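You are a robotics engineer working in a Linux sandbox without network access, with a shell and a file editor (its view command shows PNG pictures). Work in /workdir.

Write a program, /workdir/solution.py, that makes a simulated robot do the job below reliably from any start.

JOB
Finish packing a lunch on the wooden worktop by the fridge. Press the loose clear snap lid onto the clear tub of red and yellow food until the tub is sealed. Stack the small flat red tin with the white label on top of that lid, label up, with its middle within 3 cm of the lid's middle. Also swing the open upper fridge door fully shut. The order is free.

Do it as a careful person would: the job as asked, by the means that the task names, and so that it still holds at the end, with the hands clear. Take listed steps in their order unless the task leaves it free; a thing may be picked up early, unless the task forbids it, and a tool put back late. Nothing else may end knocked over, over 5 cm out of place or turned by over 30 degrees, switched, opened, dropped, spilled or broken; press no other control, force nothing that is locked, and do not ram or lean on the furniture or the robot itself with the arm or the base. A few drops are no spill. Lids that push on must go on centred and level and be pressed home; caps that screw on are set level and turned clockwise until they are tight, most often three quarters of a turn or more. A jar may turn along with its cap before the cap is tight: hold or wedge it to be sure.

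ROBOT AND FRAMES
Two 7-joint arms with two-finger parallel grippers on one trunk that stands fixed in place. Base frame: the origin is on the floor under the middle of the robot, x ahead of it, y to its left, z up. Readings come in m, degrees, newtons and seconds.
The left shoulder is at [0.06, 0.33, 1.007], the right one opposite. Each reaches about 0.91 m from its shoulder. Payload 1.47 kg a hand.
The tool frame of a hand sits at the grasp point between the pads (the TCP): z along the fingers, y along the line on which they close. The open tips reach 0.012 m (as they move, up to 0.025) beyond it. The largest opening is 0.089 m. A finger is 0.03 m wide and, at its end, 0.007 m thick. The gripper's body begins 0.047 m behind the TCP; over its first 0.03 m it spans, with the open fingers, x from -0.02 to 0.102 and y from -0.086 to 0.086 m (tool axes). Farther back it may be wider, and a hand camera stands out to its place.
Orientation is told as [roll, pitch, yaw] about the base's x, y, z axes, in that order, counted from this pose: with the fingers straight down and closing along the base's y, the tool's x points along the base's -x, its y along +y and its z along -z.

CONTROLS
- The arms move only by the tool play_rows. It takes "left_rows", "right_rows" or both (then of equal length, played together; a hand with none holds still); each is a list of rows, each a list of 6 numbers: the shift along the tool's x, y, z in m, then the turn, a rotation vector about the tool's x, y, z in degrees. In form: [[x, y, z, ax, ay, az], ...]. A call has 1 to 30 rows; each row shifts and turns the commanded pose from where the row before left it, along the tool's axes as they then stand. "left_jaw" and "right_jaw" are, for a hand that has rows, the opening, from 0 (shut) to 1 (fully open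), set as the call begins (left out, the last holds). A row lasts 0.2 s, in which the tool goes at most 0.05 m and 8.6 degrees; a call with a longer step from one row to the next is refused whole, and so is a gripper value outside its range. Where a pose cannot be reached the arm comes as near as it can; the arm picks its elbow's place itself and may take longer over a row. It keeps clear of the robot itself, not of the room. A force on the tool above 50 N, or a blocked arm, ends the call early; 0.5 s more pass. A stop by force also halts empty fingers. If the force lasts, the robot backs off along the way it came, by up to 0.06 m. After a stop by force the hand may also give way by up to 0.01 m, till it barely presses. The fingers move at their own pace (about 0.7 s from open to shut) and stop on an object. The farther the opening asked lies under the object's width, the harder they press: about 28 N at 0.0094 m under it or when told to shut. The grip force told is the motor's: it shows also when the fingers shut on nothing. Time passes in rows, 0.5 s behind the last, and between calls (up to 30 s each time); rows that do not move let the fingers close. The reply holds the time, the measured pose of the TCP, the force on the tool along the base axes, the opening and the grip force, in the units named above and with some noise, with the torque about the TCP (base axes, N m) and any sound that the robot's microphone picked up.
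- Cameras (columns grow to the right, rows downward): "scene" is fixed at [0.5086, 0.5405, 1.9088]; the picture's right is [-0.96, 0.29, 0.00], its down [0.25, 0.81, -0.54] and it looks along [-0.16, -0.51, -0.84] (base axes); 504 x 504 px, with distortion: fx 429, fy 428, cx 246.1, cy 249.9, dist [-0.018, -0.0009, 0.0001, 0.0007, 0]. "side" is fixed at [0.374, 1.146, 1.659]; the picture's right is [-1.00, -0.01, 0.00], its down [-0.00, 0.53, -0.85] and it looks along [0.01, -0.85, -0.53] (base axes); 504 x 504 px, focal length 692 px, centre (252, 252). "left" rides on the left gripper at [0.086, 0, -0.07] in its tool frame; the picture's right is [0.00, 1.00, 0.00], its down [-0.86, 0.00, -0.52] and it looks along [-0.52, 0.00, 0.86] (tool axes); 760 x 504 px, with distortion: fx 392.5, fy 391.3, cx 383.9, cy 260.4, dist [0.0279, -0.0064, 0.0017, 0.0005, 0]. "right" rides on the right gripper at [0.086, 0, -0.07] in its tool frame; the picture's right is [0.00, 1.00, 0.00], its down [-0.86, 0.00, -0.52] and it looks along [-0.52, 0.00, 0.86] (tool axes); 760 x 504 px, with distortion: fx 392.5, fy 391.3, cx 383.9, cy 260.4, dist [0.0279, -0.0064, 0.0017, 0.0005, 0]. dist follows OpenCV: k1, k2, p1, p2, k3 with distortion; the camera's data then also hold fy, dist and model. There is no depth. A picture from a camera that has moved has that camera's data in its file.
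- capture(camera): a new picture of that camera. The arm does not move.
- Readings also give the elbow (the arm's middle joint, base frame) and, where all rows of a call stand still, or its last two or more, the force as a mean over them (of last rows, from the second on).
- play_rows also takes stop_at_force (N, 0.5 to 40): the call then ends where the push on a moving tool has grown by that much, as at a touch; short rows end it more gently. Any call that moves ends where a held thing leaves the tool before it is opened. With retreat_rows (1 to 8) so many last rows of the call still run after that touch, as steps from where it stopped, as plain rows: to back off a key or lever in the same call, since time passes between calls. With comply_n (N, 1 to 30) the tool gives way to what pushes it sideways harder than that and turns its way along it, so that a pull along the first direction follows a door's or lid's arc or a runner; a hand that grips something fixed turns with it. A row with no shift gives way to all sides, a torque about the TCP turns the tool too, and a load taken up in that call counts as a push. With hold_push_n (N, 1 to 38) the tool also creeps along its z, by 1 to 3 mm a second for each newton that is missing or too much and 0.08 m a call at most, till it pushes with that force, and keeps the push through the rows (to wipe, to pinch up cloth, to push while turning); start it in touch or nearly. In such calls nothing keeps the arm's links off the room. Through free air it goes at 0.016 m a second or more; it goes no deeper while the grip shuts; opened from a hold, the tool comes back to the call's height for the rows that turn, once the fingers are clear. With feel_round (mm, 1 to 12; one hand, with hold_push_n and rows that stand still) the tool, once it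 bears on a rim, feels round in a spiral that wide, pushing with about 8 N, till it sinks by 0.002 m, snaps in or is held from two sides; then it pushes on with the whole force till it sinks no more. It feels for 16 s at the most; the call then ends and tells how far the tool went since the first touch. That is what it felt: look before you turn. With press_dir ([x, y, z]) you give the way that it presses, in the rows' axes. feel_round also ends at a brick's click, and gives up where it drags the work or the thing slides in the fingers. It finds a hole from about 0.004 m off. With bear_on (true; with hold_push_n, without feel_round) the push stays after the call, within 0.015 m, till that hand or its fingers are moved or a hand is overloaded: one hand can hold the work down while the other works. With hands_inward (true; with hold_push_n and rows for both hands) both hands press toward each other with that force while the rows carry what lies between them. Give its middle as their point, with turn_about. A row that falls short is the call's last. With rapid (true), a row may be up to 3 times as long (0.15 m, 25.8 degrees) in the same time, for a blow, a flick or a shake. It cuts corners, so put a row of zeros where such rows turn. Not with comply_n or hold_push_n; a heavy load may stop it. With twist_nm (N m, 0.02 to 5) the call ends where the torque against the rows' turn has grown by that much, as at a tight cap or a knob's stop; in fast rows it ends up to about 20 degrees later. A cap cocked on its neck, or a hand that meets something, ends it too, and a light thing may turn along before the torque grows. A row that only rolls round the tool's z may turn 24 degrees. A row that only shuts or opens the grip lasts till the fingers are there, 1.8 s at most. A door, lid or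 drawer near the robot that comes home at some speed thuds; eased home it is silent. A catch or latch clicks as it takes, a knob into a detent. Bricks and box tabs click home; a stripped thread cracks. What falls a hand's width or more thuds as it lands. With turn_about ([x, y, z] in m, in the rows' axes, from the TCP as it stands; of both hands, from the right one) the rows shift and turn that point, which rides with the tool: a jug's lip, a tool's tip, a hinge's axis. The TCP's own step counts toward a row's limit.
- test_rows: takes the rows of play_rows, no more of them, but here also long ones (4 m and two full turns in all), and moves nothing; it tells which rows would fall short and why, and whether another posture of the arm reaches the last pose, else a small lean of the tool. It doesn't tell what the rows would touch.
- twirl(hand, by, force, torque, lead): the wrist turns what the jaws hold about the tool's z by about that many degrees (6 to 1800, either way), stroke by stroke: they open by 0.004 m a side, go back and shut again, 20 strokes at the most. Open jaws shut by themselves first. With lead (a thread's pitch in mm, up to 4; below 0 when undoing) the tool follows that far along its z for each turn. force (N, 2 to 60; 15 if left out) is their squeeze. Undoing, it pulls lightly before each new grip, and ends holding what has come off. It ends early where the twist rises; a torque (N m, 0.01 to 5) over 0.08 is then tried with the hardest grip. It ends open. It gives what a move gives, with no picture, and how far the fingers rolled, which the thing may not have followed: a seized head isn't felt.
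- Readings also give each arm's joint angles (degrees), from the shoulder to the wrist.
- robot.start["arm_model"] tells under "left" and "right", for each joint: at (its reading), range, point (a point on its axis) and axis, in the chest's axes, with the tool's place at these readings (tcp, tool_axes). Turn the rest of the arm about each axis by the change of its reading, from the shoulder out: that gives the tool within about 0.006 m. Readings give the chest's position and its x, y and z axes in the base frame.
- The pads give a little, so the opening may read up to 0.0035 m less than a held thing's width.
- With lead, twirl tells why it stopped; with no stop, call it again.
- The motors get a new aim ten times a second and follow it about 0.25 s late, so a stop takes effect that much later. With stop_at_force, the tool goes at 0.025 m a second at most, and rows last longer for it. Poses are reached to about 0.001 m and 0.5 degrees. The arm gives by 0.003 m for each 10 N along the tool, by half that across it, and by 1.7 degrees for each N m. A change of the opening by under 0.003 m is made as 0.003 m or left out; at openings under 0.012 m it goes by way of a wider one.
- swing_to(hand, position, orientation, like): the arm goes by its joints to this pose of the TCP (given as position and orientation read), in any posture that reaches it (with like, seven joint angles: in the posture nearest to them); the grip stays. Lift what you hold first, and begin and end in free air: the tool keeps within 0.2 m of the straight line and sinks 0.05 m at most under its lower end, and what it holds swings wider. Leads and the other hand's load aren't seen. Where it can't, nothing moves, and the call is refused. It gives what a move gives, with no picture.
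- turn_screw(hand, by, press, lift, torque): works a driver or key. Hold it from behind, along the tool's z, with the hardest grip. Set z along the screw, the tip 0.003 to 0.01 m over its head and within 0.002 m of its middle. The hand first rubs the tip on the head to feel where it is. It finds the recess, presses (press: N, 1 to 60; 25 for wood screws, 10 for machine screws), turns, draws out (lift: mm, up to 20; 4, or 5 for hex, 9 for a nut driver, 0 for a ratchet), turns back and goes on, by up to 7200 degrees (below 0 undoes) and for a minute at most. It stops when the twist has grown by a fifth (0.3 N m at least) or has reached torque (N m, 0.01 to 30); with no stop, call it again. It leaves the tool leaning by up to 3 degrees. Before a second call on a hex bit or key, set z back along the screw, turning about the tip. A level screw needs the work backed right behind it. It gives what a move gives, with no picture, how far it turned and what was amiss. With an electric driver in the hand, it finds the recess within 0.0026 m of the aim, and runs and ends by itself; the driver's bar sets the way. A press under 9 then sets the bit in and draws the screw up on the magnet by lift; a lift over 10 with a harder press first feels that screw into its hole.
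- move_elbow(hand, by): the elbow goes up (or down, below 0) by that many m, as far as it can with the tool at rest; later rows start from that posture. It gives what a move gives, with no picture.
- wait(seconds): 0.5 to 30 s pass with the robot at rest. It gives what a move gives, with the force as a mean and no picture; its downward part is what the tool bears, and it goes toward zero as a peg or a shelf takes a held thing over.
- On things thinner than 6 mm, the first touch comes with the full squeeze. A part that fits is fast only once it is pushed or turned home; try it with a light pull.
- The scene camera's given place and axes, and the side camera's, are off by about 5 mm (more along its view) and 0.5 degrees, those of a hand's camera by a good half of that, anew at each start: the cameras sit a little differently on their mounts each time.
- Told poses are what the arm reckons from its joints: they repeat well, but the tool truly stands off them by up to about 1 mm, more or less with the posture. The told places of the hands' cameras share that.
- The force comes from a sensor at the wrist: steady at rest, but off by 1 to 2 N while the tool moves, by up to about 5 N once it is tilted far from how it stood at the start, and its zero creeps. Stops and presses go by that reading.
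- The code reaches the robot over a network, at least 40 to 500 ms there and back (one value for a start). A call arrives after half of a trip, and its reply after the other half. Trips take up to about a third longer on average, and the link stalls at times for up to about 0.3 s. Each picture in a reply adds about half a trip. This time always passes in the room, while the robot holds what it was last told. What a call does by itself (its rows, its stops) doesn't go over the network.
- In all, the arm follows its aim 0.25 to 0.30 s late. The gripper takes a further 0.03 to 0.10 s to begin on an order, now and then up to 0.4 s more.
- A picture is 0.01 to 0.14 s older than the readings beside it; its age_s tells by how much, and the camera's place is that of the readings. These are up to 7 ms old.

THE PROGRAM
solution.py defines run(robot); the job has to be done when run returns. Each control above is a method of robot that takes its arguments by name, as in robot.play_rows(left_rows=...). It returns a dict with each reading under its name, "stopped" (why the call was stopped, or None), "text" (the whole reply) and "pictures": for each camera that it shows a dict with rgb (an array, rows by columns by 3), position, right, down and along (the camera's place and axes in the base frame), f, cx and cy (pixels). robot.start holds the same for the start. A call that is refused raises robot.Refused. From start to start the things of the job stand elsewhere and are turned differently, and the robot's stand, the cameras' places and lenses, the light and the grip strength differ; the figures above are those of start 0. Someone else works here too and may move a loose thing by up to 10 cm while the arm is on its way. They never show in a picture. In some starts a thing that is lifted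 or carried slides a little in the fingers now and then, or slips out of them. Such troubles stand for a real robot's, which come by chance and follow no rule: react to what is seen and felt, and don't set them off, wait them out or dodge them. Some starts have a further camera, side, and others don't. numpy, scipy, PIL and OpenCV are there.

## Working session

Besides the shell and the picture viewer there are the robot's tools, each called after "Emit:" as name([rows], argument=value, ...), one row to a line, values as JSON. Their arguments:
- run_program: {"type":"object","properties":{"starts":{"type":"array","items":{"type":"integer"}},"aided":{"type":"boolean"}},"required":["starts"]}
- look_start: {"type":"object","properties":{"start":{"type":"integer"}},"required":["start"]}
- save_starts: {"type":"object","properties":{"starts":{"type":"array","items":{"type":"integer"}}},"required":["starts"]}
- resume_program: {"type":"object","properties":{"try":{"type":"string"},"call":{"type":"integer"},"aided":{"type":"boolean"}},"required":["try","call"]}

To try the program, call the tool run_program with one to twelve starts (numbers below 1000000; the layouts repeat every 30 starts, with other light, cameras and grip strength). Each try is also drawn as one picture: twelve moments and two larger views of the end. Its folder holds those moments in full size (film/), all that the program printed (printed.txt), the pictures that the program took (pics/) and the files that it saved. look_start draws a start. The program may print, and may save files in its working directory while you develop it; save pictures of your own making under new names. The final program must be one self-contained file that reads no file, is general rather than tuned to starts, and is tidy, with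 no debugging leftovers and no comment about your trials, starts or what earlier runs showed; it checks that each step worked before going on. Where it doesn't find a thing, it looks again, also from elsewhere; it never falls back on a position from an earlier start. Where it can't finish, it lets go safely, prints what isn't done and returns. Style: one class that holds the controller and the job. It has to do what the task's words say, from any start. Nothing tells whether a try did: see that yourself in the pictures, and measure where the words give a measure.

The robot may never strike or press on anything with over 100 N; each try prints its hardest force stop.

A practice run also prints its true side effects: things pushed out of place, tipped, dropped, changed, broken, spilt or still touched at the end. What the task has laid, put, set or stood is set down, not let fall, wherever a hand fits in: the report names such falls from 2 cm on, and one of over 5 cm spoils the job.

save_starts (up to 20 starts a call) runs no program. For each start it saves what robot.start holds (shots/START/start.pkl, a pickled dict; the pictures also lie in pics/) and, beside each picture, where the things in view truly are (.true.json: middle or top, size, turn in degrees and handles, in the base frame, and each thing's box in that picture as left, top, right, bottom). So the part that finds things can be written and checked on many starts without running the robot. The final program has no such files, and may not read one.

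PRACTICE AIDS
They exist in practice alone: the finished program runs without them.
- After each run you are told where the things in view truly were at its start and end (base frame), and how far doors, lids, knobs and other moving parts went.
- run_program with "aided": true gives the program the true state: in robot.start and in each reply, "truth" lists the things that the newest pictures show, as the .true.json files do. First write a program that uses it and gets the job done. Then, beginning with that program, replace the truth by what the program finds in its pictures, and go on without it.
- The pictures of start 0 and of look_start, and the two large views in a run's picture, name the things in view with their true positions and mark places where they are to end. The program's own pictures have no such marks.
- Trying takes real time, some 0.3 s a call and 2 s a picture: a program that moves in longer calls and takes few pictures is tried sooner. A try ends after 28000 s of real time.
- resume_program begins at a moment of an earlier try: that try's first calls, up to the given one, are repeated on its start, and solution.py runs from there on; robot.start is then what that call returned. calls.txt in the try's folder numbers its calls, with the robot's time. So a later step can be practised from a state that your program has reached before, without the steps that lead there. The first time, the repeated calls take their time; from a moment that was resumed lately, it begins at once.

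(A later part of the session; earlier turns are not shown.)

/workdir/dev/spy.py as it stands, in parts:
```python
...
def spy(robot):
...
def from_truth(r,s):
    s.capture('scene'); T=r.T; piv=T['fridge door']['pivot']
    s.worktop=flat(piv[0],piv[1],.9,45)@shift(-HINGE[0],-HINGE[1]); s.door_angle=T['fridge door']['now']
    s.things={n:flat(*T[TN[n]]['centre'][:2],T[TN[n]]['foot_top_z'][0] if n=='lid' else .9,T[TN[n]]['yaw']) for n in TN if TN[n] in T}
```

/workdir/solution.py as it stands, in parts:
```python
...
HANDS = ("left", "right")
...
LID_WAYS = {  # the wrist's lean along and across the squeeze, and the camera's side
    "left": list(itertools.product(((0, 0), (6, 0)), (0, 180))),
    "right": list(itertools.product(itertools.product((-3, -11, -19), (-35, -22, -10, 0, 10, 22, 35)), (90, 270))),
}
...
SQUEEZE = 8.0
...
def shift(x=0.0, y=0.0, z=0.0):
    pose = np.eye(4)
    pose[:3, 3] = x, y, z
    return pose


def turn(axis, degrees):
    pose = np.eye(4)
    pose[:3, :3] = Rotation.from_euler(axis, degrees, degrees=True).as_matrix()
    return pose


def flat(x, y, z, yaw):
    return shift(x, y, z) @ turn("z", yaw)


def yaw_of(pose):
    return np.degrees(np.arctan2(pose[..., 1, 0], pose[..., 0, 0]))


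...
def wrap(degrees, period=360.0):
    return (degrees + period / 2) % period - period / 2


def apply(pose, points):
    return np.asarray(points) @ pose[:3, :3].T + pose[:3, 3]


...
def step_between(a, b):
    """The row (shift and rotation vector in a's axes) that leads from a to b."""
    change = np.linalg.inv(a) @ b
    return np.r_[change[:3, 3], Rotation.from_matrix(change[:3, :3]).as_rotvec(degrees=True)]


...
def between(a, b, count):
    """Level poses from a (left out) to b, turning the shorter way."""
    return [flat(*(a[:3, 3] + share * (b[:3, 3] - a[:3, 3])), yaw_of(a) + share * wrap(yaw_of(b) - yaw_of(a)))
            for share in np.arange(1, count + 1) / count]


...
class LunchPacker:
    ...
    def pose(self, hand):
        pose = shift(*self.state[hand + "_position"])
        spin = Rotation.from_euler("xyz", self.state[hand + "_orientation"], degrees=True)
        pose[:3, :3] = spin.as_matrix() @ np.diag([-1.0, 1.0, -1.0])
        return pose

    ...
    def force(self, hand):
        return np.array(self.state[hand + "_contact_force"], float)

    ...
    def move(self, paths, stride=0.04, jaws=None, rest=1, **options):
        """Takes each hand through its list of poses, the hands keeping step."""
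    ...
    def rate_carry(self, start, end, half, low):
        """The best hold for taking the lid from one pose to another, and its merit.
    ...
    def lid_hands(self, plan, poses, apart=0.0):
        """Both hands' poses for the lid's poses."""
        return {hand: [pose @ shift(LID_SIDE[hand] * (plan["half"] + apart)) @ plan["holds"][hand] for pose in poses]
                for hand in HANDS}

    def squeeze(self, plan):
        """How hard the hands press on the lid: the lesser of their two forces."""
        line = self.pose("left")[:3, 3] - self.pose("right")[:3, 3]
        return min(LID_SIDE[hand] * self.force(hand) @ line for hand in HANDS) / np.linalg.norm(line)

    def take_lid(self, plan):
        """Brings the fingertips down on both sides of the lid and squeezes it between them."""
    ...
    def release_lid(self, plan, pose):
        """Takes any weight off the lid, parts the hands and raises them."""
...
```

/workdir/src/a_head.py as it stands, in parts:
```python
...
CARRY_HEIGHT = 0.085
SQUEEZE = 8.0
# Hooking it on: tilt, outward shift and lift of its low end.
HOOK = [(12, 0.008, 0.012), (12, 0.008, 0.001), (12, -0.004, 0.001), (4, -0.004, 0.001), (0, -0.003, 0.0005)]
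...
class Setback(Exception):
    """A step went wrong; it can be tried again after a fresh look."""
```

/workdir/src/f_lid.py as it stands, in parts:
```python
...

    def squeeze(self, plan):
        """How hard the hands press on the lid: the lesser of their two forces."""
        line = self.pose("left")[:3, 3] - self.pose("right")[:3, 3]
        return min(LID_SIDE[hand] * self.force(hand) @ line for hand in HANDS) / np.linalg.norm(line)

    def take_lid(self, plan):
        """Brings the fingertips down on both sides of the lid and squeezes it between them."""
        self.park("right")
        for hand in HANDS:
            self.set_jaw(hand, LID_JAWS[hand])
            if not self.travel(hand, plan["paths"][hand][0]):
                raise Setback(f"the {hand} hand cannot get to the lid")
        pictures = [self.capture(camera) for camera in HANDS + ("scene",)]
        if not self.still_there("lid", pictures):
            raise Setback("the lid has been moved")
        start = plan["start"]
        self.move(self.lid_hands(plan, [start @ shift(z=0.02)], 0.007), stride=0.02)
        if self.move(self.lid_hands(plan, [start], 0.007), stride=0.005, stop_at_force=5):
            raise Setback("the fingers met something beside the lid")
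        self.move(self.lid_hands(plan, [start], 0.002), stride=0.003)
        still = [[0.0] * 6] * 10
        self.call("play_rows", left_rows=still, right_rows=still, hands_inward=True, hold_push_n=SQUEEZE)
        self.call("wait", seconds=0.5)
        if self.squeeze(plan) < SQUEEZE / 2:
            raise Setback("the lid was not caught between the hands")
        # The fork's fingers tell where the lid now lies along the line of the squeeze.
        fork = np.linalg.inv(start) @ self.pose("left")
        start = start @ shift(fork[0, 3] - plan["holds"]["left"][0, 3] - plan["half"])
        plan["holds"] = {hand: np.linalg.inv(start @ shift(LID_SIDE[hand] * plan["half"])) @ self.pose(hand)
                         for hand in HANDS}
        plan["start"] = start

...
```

```bash
cd /workdir; cat > dev/w4.py <<'E'
def run(robot):
    r,s=spy(robot); from_truth(r,s); s.still_there=lambda *a,**k:True; s.park=lambda h:None; cap=s.capture; s.door_angle=None
    for way,per in [(((-32,0),270),2),(((-32,0),270),10),(((-19,0),270),10)]:
        from_truth(r,s); s.door_angle=None; lid=s.things['lid']; a=lid@turn('z',90); a=a if abs(wrap(yaw_of(a)-135))<90 else a@turn('z',180)
        LID_WAYS['right']=[way]; LID_WAYS['left']=[((0,0),0)]
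        home=flat(.332,.332,.9,135)
        plan,m=s.rate_carry(a,home,.062,0)
        if plan is None or m<-1: print(way,'no plan',m); continue
        s.capture=lambda c:None
        s.take_lid(plan); s.capture=cap; st=plan['start']; held=dict(hands_inward=True,hold_push_n=SQUEEZE); out=[]
        def chk(F):
            cap('scene'); t=r.T['lid']; I=np.linalg.inv(F); e={h:step_between(s.lid_hands(plan,[F])[h][0],s.pose(h)) for h in HANDS}
            print('   lid',(apply(I,t['centre'])*1e3).round(0),'y%.0f t%s'%(wrap(t['yaw']-yaw_of(F)-90,180),t['tilt']),*['%s %s %.1f'%(h[0],(I[:3,:3]@(s.pose(h)[:3,3]-s.lid_hands(plan,[F])[h][0][:3,3])*1e3).round(1),np.linalg.norm(e[h][3:])) for h in HANDS],'F%.0f'%s.squeeze(plan))
            return t['centre'][2]>.95
        print(way,per); up=shift(z=.085)@st; s.move(s.lid_hands(plan,[up]),stride=.012,**held); chk(up)
        way_=between(up,flat(.53,.132,.985,48),10); ok=True
        for k in range(0,10,per):
            s.move(s.lid_hands(plan,way_[k:k+per]),stride=.015,**held)
            if not chk(way_[k+per-1]): return
        back=between(way_[-1],home@shift(z=.085),10)
        for k in range(0,10,per): s.move(s.lid_hands(plan,back[k:k+per]),stride=.015,**held)
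        if not chk(back[-1]): return
        s.move(s.lid_hands(plan,[home]),stride=.008); s.release_lid(plan,home)
E
cat src/*.py dev/spy.py dev/w4.py > solution.py
```

```text
(no output)
```

Emit:
run_program(starts=[13], aided=true)

```text
start 13: the program ran to its end; ended at 77 s after 48 calls; force stops 0; side effects: none; picture: runs/021_start13/film.png
truly, at the start (base frame, m): fridge door middle [0.669, -0.622, 1.262], turned to 35.0 degrees (shut 0.0, open 112.0); food tub middle [0.53, 0.133, 0.927], turned 138.0 degrees; tea tin middle [0.694, 0.085, 0.913], turned 37.0 degrees; lid middle [0.332, 0.332, 0.905], turned 45.0 degrees
truly, at the end (base frame, m): fridge door middle [0.669, -0.622, 1.262], turned to 35.0 degrees (shut 0.0, open 112.0); food tub middle [0.53, 0.133, 0.927], turned 138.0 degrees; tea tin middle [0.694, 0.085, 0.913], turned 37.0 degrees; lid middle [0.4, 0.262, 0.905], turned 13.0 degrees; caddy lid middle [0.797, 0.217, 0.968], turned 45.0 degrees; bin bag roll middle [0.67, 0.358, 0.922], turned 135.0 degrees; tea bag caddy middle [0.797, 0.217, 0.931], turned 45.0 degrees
truly, parts that move: fridge door turns from 0 (shut) to 112 (open) degrees: 35 at the start, 35 to 35 on the way, 35 at the end
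((-32, 0), 270) 2
   lid [-0. -1.  4.] y0 t0 l [ 0.6 -0.3  0.2] 0.1 r [ 0.3  0.4 -0.3] 0.1 F7
   lid [ 1. -1.  5.] y0 t0 l [2.3 0.6 0.6] 0.4 r [ 1.2  1.  -0.2] 0.6 F1
   lid [-2. -1.  5.] y1 t0 l [-0.5 -0.3 -0.5] 0.2 r [-0.9 -0.6 -0.2] 0.3 F4
   lid [-1. -2.  5.] y0 t1 l [-0.5 -0.4  0.5] 0.3 r [-0.2 -0.1 -1. ] 0.4 F8
   lid [-0. -2.  5.] y-0 t0 l [ 0.7 -0.5  0.1] 0.3 r [ 1.2  0.6 -0.6] 0.2 F8
   lid [-1. -1.  5.] y-1 t1 l [ 0.5 -0.7  1.1] 0.2 r [ 0.6  2.4 -0.2] 0.4 F8
   lid [-2. -2.  5.] y1 t0 l [-0.6 -0.3 -0.3] 0.2 r [-0.7 -0.8  0.3] 0.5 F10
((-32, 0), 270) 10
   lid [-1. -1.  4.] y0 t0 l [-0.1  0.1 -0.4] 0.0 r [ 0.2  0.1 -0.7] 0.1 F8
   lid [ 10. 184. -80.] y55 t0 l [-48.8 -12.2   2.8] 1.0 r [49.8 19.  -0.8] 1.2 F6
```

```bash
cd /workdir; python3 - <<'E'
s=open('src/f_lid.py').read()
a=s.index('    def squeeze(self, plan)'); b=s.index('    def take_lid')
s=s[:a]+'''    def squeeze(self):
        """How hard the hands press toward each other."""
        line = self.pose("left")[:3, 3] - self.pose("right")[:3, 3]
        return (self.force("left") - self.force("right")) @ line / np.linalg.norm(line) / 2

    def move_lid(self, plan, poses, squeeze=SQUEEZE, stride=0.008):
        """Takes the held lid through poses, the right hand making up what the squeeze lacks."""
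        span = (np.linalg.inv(plan["at"]) @ (self.pose("left") - self.pose("right")))[0, 3]
        paths = self.lid_hands(plan, [plan["at"]])
        slack = (np.linalg.inv(plan["at"]) @ (paths["left"][0] - paths["right"][0]))[0, 3] - span
        if abs(slack) > 0.006 or self.squeeze() < 1.5:
            raise Setback("the lid slipped out")
        paths = self.lid_hands(plan, poses)
        inward = slack + GIVE * (squeeze - self.squeeze())
        paths["right"] = [shift(*(inward * lid[:3, 0])) @ pose for lid, pose in zip(poses, paths["right"])]
        self.move(paths, stride=stride, rest=2)
        plan["at"] = poses[-1]

'''+s[b:]
s=s.replace('self.squeeze(plan)','self.squeeze()').replace('plan["start"] = start','plan["start"] = plan["at"] = start')
open('src/f_lid.py','w').write(s)
s=open('src/a_head.py').read()
s=s.replace('SQUEEZE = 8.0\n','SQUEEZE = 12.0\nGIVE = 0.0003             # of an arm along its tool, or of both across theirs, per newton\n')
open('src/a_head.py','w').write(s)
E
cat > dev/w4.py <<'E'
def run(robot):
    r,s=spy(robot); from_truth(r,s); s.still_there=lambda *a,**k:True; s.park=lambda h:None; cap=s.capture; s.door_angle=None
    for way,per,stride in [(((-32,0),270),1,.008),(((-19,0),270),2,.008),(((-19,0),270),5,.015)]:
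        from_truth(r,s); s.door_angle=None; lid=s.things['lid']; a=lid@turn('z',90); a=a if abs(wrap(yaw_of(a)-135))<90 else a@turn('z',180)
        LID_WAYS['right']=[way]; LID_WAYS['left']=[((0,0),0)]
        home=flat(.345,.315,.9,135)
        plan,m=s.rate_carry(a,home,.062,0)
        if plan is None or m<-1: print(way,'no plan',m); continue
        s.capture=lambda c:None
        s.take_lid(plan); s.capture=cap; st=plan['start']; out=[]
        def chk(F):
            cap('scene'); t=r.T['lid']; I=np.linalg.inv(F)
            print('   ',' '.join(out),'lid',(apply(I,t['centre'])*1e3).round(0),'y%.0f t%s'%(wrap(t['yaw']-yaw_of(F)-90,180),t['tilt']),*['%s %s'%(h[0],(I[:3,:3]@(s.pose(h)[:3,3]-s.lid_hands(plan,[F])[h][0][:3,3])*1e3).round(1)) for h in HANDS]); out.clear()
        def go(P):
            for k in range(0,len(P),per): s.move_lid(plan,P[k:k+per],stride=stride); out.append('%.0f'%s.squeeze())
            chk(P[-1])
        print(way,per,stride); up=shift(z=.085)@st; go([shift(z=.04)@st,up])
        way_=between(up,flat(.53,.132,.985,48),10); go(way_)
        go(between(way_[-1],home@shift(z=.085),10))
        s.move_lid(plan,[home]); s.release_lid(plan,home)
E
cat src/*.py dev/spy.py dev/w4.py > solution.py
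```

```text
(no output)
```

Emit:
run_program(starts=[13], aided=true)

```text
start 13: the program ran to its end; ended at 79 s after 45 calls; force stops 0; side effects: none; picture: runs/022_start13/film.png
truly, at the start (base frame, m): fridge door middle [0.669, -0.622, 1.262], turned to 35.0 degrees (shut 0.0, open 112.0); food tub middle [0.53, 0.133, 0.927], turned 138.0 degrees; tea tin middle [0.694, 0.085, 0.913], turned 37.0 degrees; lid middle [0.332, 0.332, 0.905], turned 45.0 degrees
truly, at the end (base frame, m): fridge door middle [0.669, -0.622, 1.262], turned to 35.0 degrees (shut 0.0, open 112.0); food tub middle [0.53, 0.133, 0.927], turned 138.0 degrees; tea tin middle [0.694, 0.085, 0.913], turned 37.0 degrees; lid middle [0.343, 0.318, 0.905], turned 45.0 degrees; bin bag roll middle [0.67, 0.358, 0.922], turned 135.0 degrees; caddy lid middle [0.797, 0.217, 0.968], turned 45.0 degrees; tea bag caddy middle [0.797, 0.217, 0.931], turned 45.0 degrees
truly, parts that move: fridge door turns from 0 (shut) to 112 (open) degrees: 35 at the start, 35 to 35 on the way, 35 at the end
((-32, 0), 270) 1 0.008
    10 10 lid [-1. -1.  4.] y0 t0 l [-0.1 -0.1  0. ] r [0.6 0.4 0.8]
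    10 11 10 10 10 10 10 10 9 9 lid [-0. -1.  4.] y0 t1 l [ 0.4 -1.2  0.2] r [ 1.6  0.4 -0.3]
    10 11 10 11 10 10 10 10 10 9 lid [-1. -2.  3.] y0 t2 l [ 0.1 -0.6 -0.1] r [ 2.8 -0.7  0.2]
((-19, 0), 270) no plan -inf
((-19, 0), 270) no plan -inf
```

```bash
cd /workdir; grep -v capture runs/022_start13/log.txt | cut -c1-200 | sed 's/play_rows//' | sed -n 8,40p
```

```text
10 t18 take_lid>move   l [0.2727, 0.3917, 0.9453] F[-0.2, -0.1, 0.1] o0.0448 r [0.3923, 0.2718, 0.9466] F[0.7, 0.8, -1.5] o0.0000   
11 t20 take_lid>move  {'stop_at_force': 5} l [0.2725, 0.3914, 0.9259] F[-0.1, -0.1, 0.0] o0.0448 r [0.3924, 0.2714, 0.9265] F[0.8, 0.9, -1.0] o0.0000   
12 t21 take_lid>move   l [0.2758, 0.3879, 0.9246] F[-0.5, 0.5, 0.0] o0.0448 r [0.3884, 0.2757, 0.9271] F[1.1, 0.5, -1.2] o0.0000   
13 t24 take_lid  {'hold_push_n': 12.0} l [0.2792, 0.3843, 0.9245] F[-7.1, 10.4, 1.7] o0.0451 r [0.3906, 0.2753, 0.9272] F[7.1, -9.6, -0.1] o0.0000   
14 t25 take_lid wait  l [0.2792, 0.3843, 0.9245] F[-6.9, 10.5, 1.8] o0.0451 r [0.3906, 0.2753, 0.9272] F[7.0, -9.6, 0.1] o0.0000   
15 t27 go>move_lid>move   l [0.2791, 0.3847, 0.9638] F[-5.7, 8.2, -0.3] o0.0451 r [0.3902, 0.2759, 0.9652] F[6.3, -7.2, -1.3] o0.0000   
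16 t30 go>move_lid>move   l [0.2793, 0.3843, 1.0095] F[-6.5, 8.3, -0.2] o0.0451 r [0.3899, 0.2755, 1.013] F[6.6, -7.3, -1.2] o0.0000   
18 t32 go>move_lid>move   l [0.3076, 0.372, 1.0101] F[-5.6, 9.0, -0.5] o0.0451 r [0.4015, 0.2479, 1.0117] F[6.7, -8.0, -1.4] o0.0000   
19 t34 go>move_lid>move   l [0.3377, 0.3583, 1.0096] F[-4.9, 9.7, -0.1] o0.0451 r [0.4103, 0.2213, 1.0118] F[5.9, -8.8, -1.2] o0.0000   
20 t36 go>move_lid>move   l [0.368, 0.3443, 1.0098] F[-4.7, 9.2, -0.3] o0.0448 r [0.4189, 0.1978, 1.0123] F[5.8, -8.7, -1.1] o0.0000   
21 t38 go>move_lid>move   l [0.3985, 0.3272, 1.0105] F[-3.4, 9.8, -0.2] o0.0448 r [0.4267, 0.1749, 1.0118] F[4.7, -9.3, -0.9] o0.0000   
22 t40 go>move_lid>move   l [0.4297, 0.309, 1.0095] F[-2.3, 10.4, 0.0] o0.0451 r [0.4341, 0.1541, 1.0118] F[3.6, -9.9, -0.4] o0.0000   
23 t42 go>move_lid>move   l [0.4613, 0.2884, 1.0097] F[-0.7, 10.2, -0.1] o0.0451 r [0.4422, 0.1345, 1.0111] F[2.1, -10.4, -0.5] o0.0000   
24 t44 go>move_lid>move   l [0.4925, 0.266, 1.0098] F[0.6, 10.0, -0.2] o0.0451 r [0.4507, 0.1166, 1.0119] F[0.4, -10.1, -0.5] o0.0000   
25 t46 go>move_lid>move   l [0.5232, 0.2424, 1.0103] F[2.3, 9.9, 0.1] o0.0451 r [0.4586, 0.1017, 1.0119] F[-1.0, -10.0, 0.0] o0.0000   
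26 t48 go>move_lid>move   l [0.5528, 0.2167, 1.0099] F[3.2, 9.0, -0.2] o0.0451 r [0.4673, 0.0874, 1.012] F[-1.9, -9.5, 0.2] o0.0000   
27 t50 go>move_lid>move   l [0.5824, 0.189, 1.0097] F[5.1, 8.4, 0.0] o0.0448 r [0.479, 0.074, 1.0119] F[-3.7, -9.0, 0.2] o0.0000   
29 t52 go>move_lid>move   l [0.5534, 0.2157, 1.01] F[5.7, 8.9, 0.0] o0.0448 r [0.4699, 0.0856, 1.0119] F[-4.0, -9.7, -0.1] o0.0000   
30 t54 go>move_lid>move   l [0.5244, 0.2388, 1.0091] F[5.8, 10.0, -0.2] o0.0448 r [0.4618, 0.0973, 1.0122] F[-4.6, -10.3, -0.1] o0.0000   
31 t57 go>move_lid>move   l [0.4947, 0.2596, 1.0098] F[4.5, 9.5, -0.1] o0.0448 r [0.4555, 0.1116, 1.0127] F[-2.8, -9.6, -0.3] o0.0000   
32 t59 go>move_lid>move   l [0.4659, 0.2819, 1.009] F[3.8, 10.1, -0.3] o0.0451 r [0.4482, 0.13, 1.0122] F[-2.7, -10.5, -0.3] o0.0000   
33 t61 go>move_lid>move   l [0.4344, 0.3004, 1.0097] F[2.7, 10.6, 0.0] o0.0451 r [0.442, 0.1477, 1.0129] F[-1.4, -10.6, -0.7] o0.0000   
34 t63 go>move_lid>move   l [0.4043, 0.317, 1.0095] F[1.1, 10.7, -0.3] o0.0451 r [0.435, 0.167, 1.0123] F[0.3, -10.0, -1.0] o0.0000   
35 t65 go>move_lid>move   l [0.3751, 0.3333, 1.0087] F[-0.4, 10.5, -0.3] o0.0451 r [0.4286, 0.1889, 1.0131] F[1.7, -10.1, -0.8] o0.0000   
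36 t67 go>move_lid>move   l [0.3457, 0.346, 1.0091] F[-2.3, 10.3, -0.2] o0.0451 r [0.4188, 0.2112, 1.0123] F[3.2, -9.6, -1.0] o0.0000   
37 t68 go>move_lid>move   l [0.3168, 0.358, 1.0091] F[-3.7, 9.8, -0.2] o0.0451 r [0.4104, 0.2365, 1.0124] F[4.2, -9.2, -1.3] o0.0000   
38 t70 go>move_lid>move   l [0.2907, 0.3697, 1.0094] F[-5.0, 8.4, -0.1] o0.0451 r [0.4002, 0.2627, 1.0124] F[5.6, -7.6, -1.1] o0.0000   
40 t74 move_lid>move   l [0.2902, 0.3695, 0.9252] F[-5.9, 10.1, 0.1] o0.0451 r [0.4006, 0.2633, 0.9302] F[6.5, -10.6, 3.0] o0.0000   
41 t75 release_lid>move   l [0.2903, 0.3693, 0.9257] F[-6.9, 11.6, -0.2] o0.0451 r [0.4008, 0.2631, 0.9303] F[6.9, -10.1, 0.5] o0.0000   
42 t76 release_lid>move   l [0.2861, 0.3729, 0.9267] F[-0.3, 0.2, -0.2] o0.0448 r [0.3986, 0.2638, 0.9301] F[0.7, 0.9, -1.4] o0.0000   
43 t78 release_lid>move   l [0.2859, 0.3725, 0.9769] F[0.0, 0.2, 0.2] o0.0448 r [0.3981, 0.2639, 0.9795] F[1.0, 1.0, -1.4] o0.0000   
```

```bash
cd /workdir; wc src/*.py; cat src/a_head.py
```

```text
  173   925  6486 src/a_head.py
  261  1639 14567 src/b_arm.py
   65   400  3553 src/c_cam.py
  150  1052  8888 src/d_see.py
  136   821  7444 src/e_look.py
  208  1325 11978 src/f_lid.py
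  993  6162 52916 total
"""Seal the food tub, stack the tin on it and shut the upper fridge door.

The lid is wider than the jaws, so both hands squeeze it between their
fingertips, carry it, hook one end over the tub's rim and lay it down.
Lengths are in metres and angles in degrees; poses are 4 x 4 matrices.
"""
import itertools

import cv2
import numpy as np
from scipy.ndimage import map_coordinates
from scipy.optimize import least_squares
from scipy.spatial.transform import Rotation

HANDS = ("left", "right")
UP = np.array([0.0, 0.0, 1.0])
DOWN = np.diag([1.0, -1.0, -1.0])
CAMERA_MOUNT = np.array([0.086, 0.0, -0.07])
OPENING = 0.089
COLUMN_SPHERES, FINGER_SPHERES = 6, 14    # the first and the last of those that cover an arm
ELBOW_UP = np.array([0.0, 10.0, 0.0, 90.0, 0.0, 80.0, 0.0])

# Length, width and height of the things.
SIZE = {
    "lid": (0.180, 0.124, 0.0094),
    "tub": (0.171, 0.118, 0.053),
    "tin": (0.066, 0.046, 0.026),
    "roll": (0.160, 0.050, 0.045),
    "caddy": (0.128, 0.128, 0.074),
}

# What the cameras look for: half length and half width of an outline, its
# corner radius, its level above the thing's foot, and the mix of log red,
# green and blue that is greater inside it than around it.
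WARM, PALE, GREEN, WOOD = (1, 0, -1), (-1, 0, 1), (-1, 1, 0), (1.5, 0, -1)
OUTLINE = {
    "worktop": (0.2063, 0.3232, 0.03, -0.0007, WOOD),
    "lid": (0.0899, 0.0620, 0.03, 0.008, PALE),
    "tub": (0.0807, 0.0554, 0.025, 0.030, WARM),      # the food's surface
    "tin": (0.0301, 0.0214, 0.005, 0.025, PALE),      # the label
    "roll": (0.080, 0.026, 0.008, 0.024, GREEN),
    "caddy": (0.064, 0.064, 0.025, 0.072, WARM),      # its lid
}

LEAST_SCORE = {"worktop": 0.15, "lid": 0.25, "tub": 0.3, "tin": 0.22, "roll": 0.5, "caddy": 0.25}

# The furniture's spans in the worktop's frame: origin in the middle of its
# top, x from the front edge toward the hob, y away from the fridge.
WORKTOP_HEIGHT = 0.9
WORKTOP = ((-0.207, 0.207), (-0.324, 0.324), (-0.9, 0.0))
FURNITURE = [
    ((-0.41, 0.4), (-1.07, -0.394), (-0.9, 1.0)),      # fridge
    ((0.20, 0.7), (-0.4, 0.6), (-0.9, 0.14)),          # hob and grill
    ((-1.5, -1.055), (-0.59, 1.2), (0.47, 1.3)),       # wall cupboards
    ((-1.7, -0.955), (-0.59, 1.2), (-0.9, 0.02)),      # counter behind the robot
]
HINGE = (-0.387, -1.0025)
# The door in its own frame: x from the hinge to the free edge, y outward.
DOOR_WIDTH, DOOR_FACE, DOOR_BOTTOM = 0.582, 0.02, -0.22
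DOOR = [
    ((0.0, DOOR_WIDTH), (-0.05, DOOR_FACE), (DOOR_BOTTOM, 0.95)),
    ((0.03, 0.55), (-0.16, -0.05), (DOOR_BOTTOM, 0.95)),     # shelves
    ((0.528, 0.558), (DOOR_FACE, 0.088), (-0.15, 0.2)),      # handle
]

# Holding the lid: the left hand is a fork with two contacts, the right one is shut.
LID_JAWS = {"left": 0.045, "right": 0.0}
LID_SIDE = {"left": 1, "right": -1}
LID_WAYS = {  # the wrist's lean along and across the squeeze, and the camera's side
    "left": list(itertools.product(((0, 0), (6, 0)), (0, 180))),
    "right": list(itertools.product(itertools.product((-3, -11, -19), (-35, -22, -10, 0, 10, 22, 35)), (90, 270))),
}
SEAT_HEIGHT = 0.0488      # of the lid's lower edge, lying loose on the tub
CARRY_HEIGHT = 0.085
SQUEEZE = 12.0
GIVE = 0.0003             # of an arm along its tool, or of both across theirs, per newton
# Hooking it on: tilt, outward shift and lift of its low end.
HOOK = [(12, 0.008, 0.012), (12, 0.008, 0.001), (12, -0.004, 0.001), (4, -0.004, 0.001), (0, -0.003, 0.0005)]


def shift(x=0.0, y=0.0, z=0.0):
    pose = np.eye(4)
    pose[:3, 3] = x, y, z
    return pose


def turn(axis, degrees):
    pose = np.eye(4)
    pose[:3, :3] = Rotation.from_euler(axis, degrees, degrees=True).as_matrix()
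    return pose


def flat(x, y, z, yaw):
    return shift(x, y, z) @ turn("z", yaw)


def yaw_of(pose):
    return np.degrees(np.arctan2(pose[..., 1, 0], pose[..., 0, 0]))


def heading(degrees):
    return np.array([np.cos(np.radians(degrees)), np.sin(np.radians(degrees))])


def wrap(degrees, period=360.0):
    return (degrees + period / 2) % period - period / 2


def apply(pose, points):
    return np.asarray(points) @ pose[:3, :3].T + pose[:3, 3]


def tool_pose(numbers):
    """Poses from (x, y, z, the wrist's lean toward x and y, the camera's side)."""
    numbers = np.asarray(numbers, float)
    rows = numbers.reshape(-1, 6)
    lean = Rotation.from_rotvec(np.c_[-rows[:, 4], rows[:, 3], 0 * rows[:, 3]], degrees=True)
    roll = Rotation.from_rotvec(np.outer(rows[:, 5], UP), degrees=True)
    poses = np.tile(np.eye(4), (len(rows), 1, 1))
    poses[:, :3, :3] = (lean * roll).as_matrix() @ DOWN
    poses[:, :3, 3] = rows[:, :3]
    return poses.reshape(numbers.shape[:-1] + (4, 4))


def tool_numbers(pose):
    """The inverse of tool_pose, for one pose."""
    wrist = -pose[:3, 2]
    side = np.hypot(*wrist[:2])
    lean = wrist[:2] / max(side, 1e-9) * np.degrees(np.arctan2(side, wrist[2]))
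    upright = np.linalg.inv(tool_pose([0, 0, 0, *lean, 0]) @ turn("x", 180)) @ pose
    return np.r_[pose[:3, 3], lean, yaw_of(upright)]


def step_between(a, b):
    """The row (shift and rotation vector in a's axes) that leads from a to b."""
    change = np.linalg.inv(a) @ b
    return np.r_[change[:3, 3], Rotation.from_matrix(change[:3, :3]).as_rotvec(degrees=True)]


def stepped(pose, row):
    change = shift(*row[:3])
    change[:3, :3] = Rotation.from_rotvec(row[3:], degrees=True).as_matrix()
    return pose @ change


def block(frame, spans):
    """A box as (pose of its middle, half sizes) from its spans in a frame."""
    spans = np.array(spans, float)
    return frame @ shift(*spans.mean(1)), np.ptp(spans, axis=1) / 2


def tip_reach(opening):
    """How far the fingertips stand beyond the TCP."""
    return float(np.interp(opening, [0, 0.03, 0.0535, 0.07, 0.08, 0.089],
                           [0.0246, 0.0246, 0.0225, 0.0192, 0.016, 0.012]))


def fingertips(opening):
    """Points that fill the fingers' ends, in the tool's frame."""
    tip, half = tip_reach(opening), opening / 2 + 0.007
    return np.mgrid[-0.015:0.015:21j, -half:half:5j, tip - 0.012:tip:9j].reshape(3, -1).T


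def between(a, b, count):
    """Level poses from a (left out) to b, turning the shorter way."""
    return [flat(*(a[:3, 3] + share * (b[:3, 3] - a[:3, 3])), yaw_of(a) + share * wrap(yaw_of(b) - yaw_of(a)))
            for share in np.arange(1, count + 1) / count]


class Setback(Exception):
    """A step went wrong; it can be tried again after a fresh look."""
```

```bash
cd /workdir; cat src/b_arm.py
```

```text
class LunchPacker:
    def __init__(self, robot):
        self.robot = robot
        self.state = dict(robot.start)
        self.heard = ""
        self.random = np.random.default_rng(0)
        self.arms = {hand: self.arm_model(hand) for hand in HANDS}
        self.mount = {camera: np.zeros(6) for camera in HANDS + ("scene", "side")}
        self.worktop = None
        self.door_angle = None
        self.things = {}

    # ------------------------------------------------------------ the arms

    def arm_model(self, hand):
        """Joint axes at the start, and spheres that cover each link."""
        told = self.state["arm_model"][hand]
        chest = shift(*self.state["chest position"])
        chest[:3, :3] = np.array(self.state["chest axes"]).T
        point = apply(chest, told["point"])
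        axis = np.array(told["axis"]) @ chest[:3, :3].T
        axis /= np.linalg.norm(axis, axis=1, keepdims=True)
        tool = shift(*told["tcp"])
        tool[:3, :3] = np.array(told["tool_axes"]).T
        tool = chest @ tool
        fore = axis[4] * np.sign(axis[4] @ (point[4] - point[3]))
        upper = point[2] - point[1]
        capsules = [  # link, both ends, radius, number of spheres
            (0, point[0] - 0.25 * UP, point[0], 0.068, 4),
            (1, point[1] - 0.04 * axis[1], point[1] + 0.07 * axis[1], 0.075, 2),
            (2, point[1] + 0.25 * upper + 0.04 * axis[1], point[1] + 0.5 * upper, 0.062, 2),
            (3, point[1] + 0.7 * upper, point[3], 0.06, 2),
            (4, point[3] - 0.06 * axis[3], point[4] - 0.25 * fore - 0.02 * axis[3], 0.058, 3),
            (5, point[4] - 0.21 * fore, point[4] - 0.16 * fore, 0.052, 2),
            (5, point[4] - 0.1 * fore + 0.03 * axis[5], point[4] + 0.065 * axis[5], 0.048, 3),
            (6, point[4], apply(tool, [0, 0, -0.247]), 0.052, 2),
            (7, apply(tool, [0, 0, -0.2]), apply(tool, [0, 0, -0.12]), 0.044, 3),
        ]
        spheres = [(link, *centre, radius + 0.012) for link, a, b, radius, count in capsules
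                   for centre in np.linspace(a, b, count)]
        for *centre, radius in [(0, 0.025, -0.085, 0.033), (0, -0.025, -0.085, 0.033),
                                (0.086, 0, -0.078, 0.025), (0.055, 0, -0.11, 0.018),
                                (-0.05, 0.022, -0.115, 0.027), (-0.05, -0.022, -0.115, 0.027)]:
            spheres.append((7, *apply(tool, centre), radius + 0.005))
        spheres = np.array(spheres)
        return dict(at=np.array(told["at"], float), limits=np.array(told["range"], float),
                    point=point, axis=axis, tool=tool, link=spheres[:, 0].astype(int),
                    centre=spheres[:, 1:4], radius=spheres[:, 4])

    def links(self, hand, joints):
        """How each link has moved since the start: N x 8 poses for N postures."""
        arm = self.arms[hand]
        angles = np.radians(joints - arm["at"])
        own = np.tile(np.eye(4), angles.shape + (1, 1))
        spin = Rotation.from_rotvec((angles[..., None] * arm["axis"]).reshape(-1, 3))
        own[..., :3, :3] = spin.as_matrix().reshape(angles.shape + (3, 3))
        own[..., :3, 3] = arm["point"] - np.einsum("njab,jb->nja", own[..., :3, :3], arm["point"])
        moved = [np.broadcast_to(np.eye(4), (len(joints), 4, 4))]
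        for joint in range(7):
            moved.append(moved[-1] @ own[:, joint])
        return np.stack(moved, 1)

    def follow(self, hand, joints, paths):
        """Postures along N x K poses, and which of the N paths the arm can follow."""
        arm = self.arms[hand]
        joints = np.broadcast_to(joints, (len(paths), 7))
        low, high = arm["limits"].T
        postures, able = [], np.ones(len(paths), bool)
        for goal in paths.transpose(1, 0, 2, 3):
            for _ in range(4):
                moved = self.links(hand, joints)
                tool = moved[:, 7] @ arm["tool"]
                spin = Rotation.from_matrix(goal[:, :3, :3] @ tool[:, :3, :3].transpose(0, 2, 1))
                error = np.c_[goal[:, :3, 3] - tool[:, :3, 3], 0.3 * spin.as_rotvec()]
                axis = np.einsum("njab,jb->nja", moved[:, :7, :3, :3], arm["axis"])
                point = np.einsum("njab,jb->nja", moved[:, :7, :3, :3], arm["point"]) + moved[:, :7, :3, 3]
                lever = np.concatenate([np.cross(axis, tool[:, None, :3, 3] - point), 0.3 * axis], 2)
                change = np.degrees(lever @ np.linalg.solve(
                    lever.transpose(0, 2, 1) @ lever + 1e-4 * np.eye(6), error[..., None]))[..., 0]
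                change /= np.maximum(1, np.abs(change).max(1, keepdims=True) / 20)
                joints = np.clip(joints + change, low, high)
            able &= np.linalg.norm(error, axis=1) < 0.002
            able &= np.minimum(joints - low, high - joints).min(1) > 3
            able &= np.linalg.norm(point[:, 4] - point[:, 1], axis=1) < 0.632
            postures.append(joints)
        return np.stack(postures, 1), able

    def postures(self, hand, paths):
        """As follow, but beginning in the elbow-up posture at each path's first pose."""
        arm = self.arms[hand]
        first = paths[:, 0]
        joints = np.tile(ELBOW_UP, (len(paths), 1))
        start = (self.links(hand, joints)[:, 7] @ arm["tool"])[:, :2, 3] - arm["point"][0, :2]
        end = (first @ shift(z=-0.3))[:, :2, 3] - arm["point"][0, :2]
        swing = np.degrees(np.arctan2(end[:, 1], end[:, 0]) - np.arctan2(start[:, 1], start[:, 0]))
        joints[:, 0] += wrap(swing) * np.sign(arm["axis"][0, 2])
        tool = self.links(hand, joints)[:, 7] @ arm["tool"]
        lead = np.array([tool_pose(np.r_[tool_numbers(goal)[:5], tool_numbers(now)[5]]) for goal, now in zip(first, tool)])
        joints = self.follow(hand, joints, np.repeat(lead[:, None], 3, 1))[0][:, -1]
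        roll = yaw_of(np.linalg.inv(lead) @ first) * np.sign(arm["axis"][6] @ arm["tool"][:3, 2])
        joints[:, 6] = wrap(joints[:, 6] + roll)
        return self.follow(hand, joints, paths)

    def body(self, hand, postures, opening):
        """Spheres (x, y, z, radius) that cover the arm, its fingers last."""
        arm = self.arms[hand]
        moved = self.links(hand, postures.reshape(-1, 7))
        half, tip = opening / 2, tip_reach(opening)
        fingers = np.array([(x, side * (half + out), z, radius) for side in (-1, 1) for x, out, z, radius in [
            (0, 0.014, tip - 0.072, 0.026), (0, 0.008, tip - 0.043, 0.019),
            (-0.008, 0.004, tip - 0.022, 0.01), (0.008, 0.004, tip - 0.022, 0.01),
            (-0.01, 0.003, tip - 0.005, 0.007), (0, 0.003, tip - 0.005, 0.007),
            (0.01, 0.003, tip - 0.005, 0.007)]])
        link = np.r_[arm["link"], [7] * len(fingers)]
        centre = np.r_[arm["centre"], apply(arm["tool"], fingers[:, :3])]
        moved = moved[:, link]
        centre = np.einsum("nsab,sb->nsa", moved[..., :3, :3], centre) + moved[..., :3, 3]
        radius = np.broadcast_to(np.r_[arm["radius"], fingers[:, 3]], centre.shape[:2])
        return np.dstack([centre, radius]).reshape(postures.shape[:-1] + (-1, 4))

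    def body_now(self, hand):
        return self.body(hand, self.joints(hand), self.state[hand + "_opening"])

    def door_frame(self, angle):
        """The door's frame; its y axis points out of the outer face."""
        return self.worktop @ flat(*HINGE, 0, 90 + angle)

    def obstacles(self, without=(), only=None):
        boxes = [("furniture", block(self.worktop, spans)) for spans in FURNITURE]
        boxes.append(("worktop", block(self.worktop, WORKTOP)))
        if self.door_angle is not None:
            boxes += [("door", block(self.door_frame(self.door_angle), spans)) for spans in DOOR]
        boxes += [(name, (pose @ shift(z=SIZE[name][2] / 2), np.array(SIZE[name]) / 2))
                  for name, pose in self.things.items()]
        return [box for name, box in boxes if name not in without and only in (None, name)]

    @staticmethod
    def room_gap(body, boxes, first=COLUMN_SPHERES):
        """The least distance between the boxes and a body's spheres, by default from its upper arm on."""
        body = body[..., first:, :]
        gap = np.full(body.shape[:-1], np.inf)
        for pose, half in boxes:
            out = np.abs((body[..., :3] - pose[:3, 3]) @ pose[:3, :3]) - half
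            gap = np.minimum(gap, np.linalg.norm(np.maximum(out, 0), axis=-1) + np.minimum(out.max(-1), 0))
        return (gap - body[..., 3]).min(-1)

    @staticmethod
    def body_gap(a, b):
        """The least distance between two bodies."""
        square = ((a[..., :, None, :3] ** 2).sum(-1) + (b[..., None, :, :3] ** 2).sum(-1)
                  - 2 * a[..., :3] @ np.swapaxes(b[..., :3], -1, -2))
        return (np.sqrt(np.maximum(square, 0)) - a[..., :, None, 3] - b[..., None, :, 3]).min((-1, -2))

    def own_gap(self, hand, body):
        """The least distance from a hand to its own arm's column and upper arm."""
        link = self.arms[hand]["link"]
        return self.body_gap(body[..., :np.sum(link <= 2), :], body[..., np.sum(link <= 5):, :])

    # -------------------------------------------------------------- moving

    def pose(self, hand):
        pose = shift(*self.state[hand + "_position"])
        spin = Rotation.from_euler("xyz", self.state[hand + "_orientation"], degrees=True)
        pose[:3, :3] = spin.as_matrix() @ np.diag([-1.0, 1.0, -1.0])
        return pose

    def joints(self, hand):
        return np.array(self.state[hand + "_joint angles"], float)

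    def force(self, hand):
        return np.array(self.state[hand + "_contact_force"], float)

    def call(self, control, **arguments):
        """Runs a control, keeps its readings and tells why it stopped, if it did."""
        reply = getattr(self.robot, control)(**arguments)
        self.state.update(reply)
        self.heard += str(reply.get("heard") or "")
        return reply["stopped"]

    def move(self, paths, stride=0.04, jaws=None, rest=1, **options):
        """Takes each hand through its list of poses, the hands keeping step."""
        last = {hand: self.pose(hand) for hand in paths}
        rows = {hand: [] for hand in paths}
        for goals in zip(*paths.values()):
            steps = [step_between(last[hand], goal) for hand, goal in zip(paths, goals)]
            count = max(max(np.linalg.norm(step[:3]) / stride, np.linalg.norm(step[3:]) / 8) for step in steps)
            count = max(1, int(np.ceil(count)))
            for hand, step in zip(paths, steps):
                way = [stepped(last[hand], step * k / count) for k in range(count + 1)]
                rows[hand] += [step_between(a, b).tolist() for a, b in zip(way, way[1:])]
                last[hand] = way[-1]
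        for hand in paths:
            rows[hand] += [[0.0] * 6] * rest
        options.update({hand + "_jaw": float(opening / OPENING) for hand, opening in (jaws or {}).items()})
        for first in range(0, len(rows[hand]), 30):
            stopped = self.call("play_rows", **options,
                                **{hand + "_rows": rows[hand][first:first + 30] for hand in paths})
            if stopped:
                return stopped
        return None

    def set_jaw(self, hand, opening):
        if abs(self.state[hand + "_opening"] - opening) > 0.002:
            self.move({hand: [self.pose(hand)]}, jaws={hand: opening}, rest=4)

    def find_route(self, hand, goal):
        """Postures that lead to the posture `goal`, clear of the room and the other arm; or None."""
        other, boxes = self.body_now(HANDS[hand == "left"]), self.obstacles()

        def gaps(postures):
            body = self.body(hand, postures, self.state[hand + "_opening"])
            return np.min([self.room_gap(body, boxes), self.body_gap(body, other) + 0.015,
                           self.own_gap(hand, body) + 0.02], axis=0)

        line = np.linspace(self.joints(hand), goal, 4)
        wanted = min(0.03, gaps(line[[0, -1]]).min() - 0.002)
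        low, high = self.arms[hand]["limits"].T
        best, best_merit, best_gap = line, -np.inf, -np.inf
        for count, spread in [(1, 0)] + [(80, spread) for spread in (10, 25, 25, 10, 40, 25, 10, 5)]:
            corners = np.repeat(best[None], count, 0)
            corners[:, 1:3] += self.random.normal(0, spread, (count, 2, 7)) * [1, 1, 0.3, 1, 0.5, 1, 1]
            corners[:, 1:3] = np.clip(corners[:, 1:3], low + 5, high - 5)
            ways = np.linspace(corners[:, :-1], corners[:, 1:], 14, axis=2)
            gap = gaps(ways).reshape(count, -1)
            length = np.linalg.norm(np.diff(corners, axis=1), axis=2).sum(1)
            merit = np.minimum(gap.min(1), wanted) + np.minimum(gap, 0.03).mean(1) - 3e-5 * length
            if merit.max() > best_merit:
                best, best_merit, best_gap = corners[merit.argmax()], merit.max(), gap[merit.argmax()].min()
            if best_gap >= wanted:
                return best[[-1]] if count == 1 else best[1:]
        return best[1:] if best_gap >= min(wanted, 0.003) else None

    def swing(self, hand, posture):
        """Goes to a posture along the straight line in joint space, in moderate pieces."""
        start = self.joints(hand)
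        pieces = int(np.abs((posture - start) * [1, 1, 1, 1, 1, 1, 0.5]).max() // 50) + 1
        for joints in np.linspace(start, posture, pieces + 1)[1:]:
            pose = self.links(hand, joints[None])[0, 7] @ self.arms[hand]["tool"]
            spin = Rotation.from_matrix(pose[:3, :3] @ np.diag([-1.0, 1.0, -1.0]))
            if self.call("swing_to", hand=hand, position=pose[:3, 3].tolist(), like=joints.tolist(),
                         orientation=spin.as_euler("xyz", degrees=True).tolist()):
                raise Setback(f"the {hand} arm met something on its way")

    def travel(self, hand, *goals):
        """Goes through free air to the first of the poses that can be reached; tells whether it did."""
        postures, able = self.postures(hand, np.array(goals)[:, None])
        for goal in postures[able, 0]:
            body = self.body(hand, goal, self.state[hand + "_opening"])
            if self.room_gap(body, self.obstacles()) < 0 or self.own_gap(hand, body) < -0.015:
                continue
            for _ in range(2):
                route = self.find_route(hand, goal)
                if route is None:
                    break
                try:
                    for posture in route:
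                        self.swing(hand, posture)
                    return True
                except self.robot.Refused:
                    continue
        return False
```

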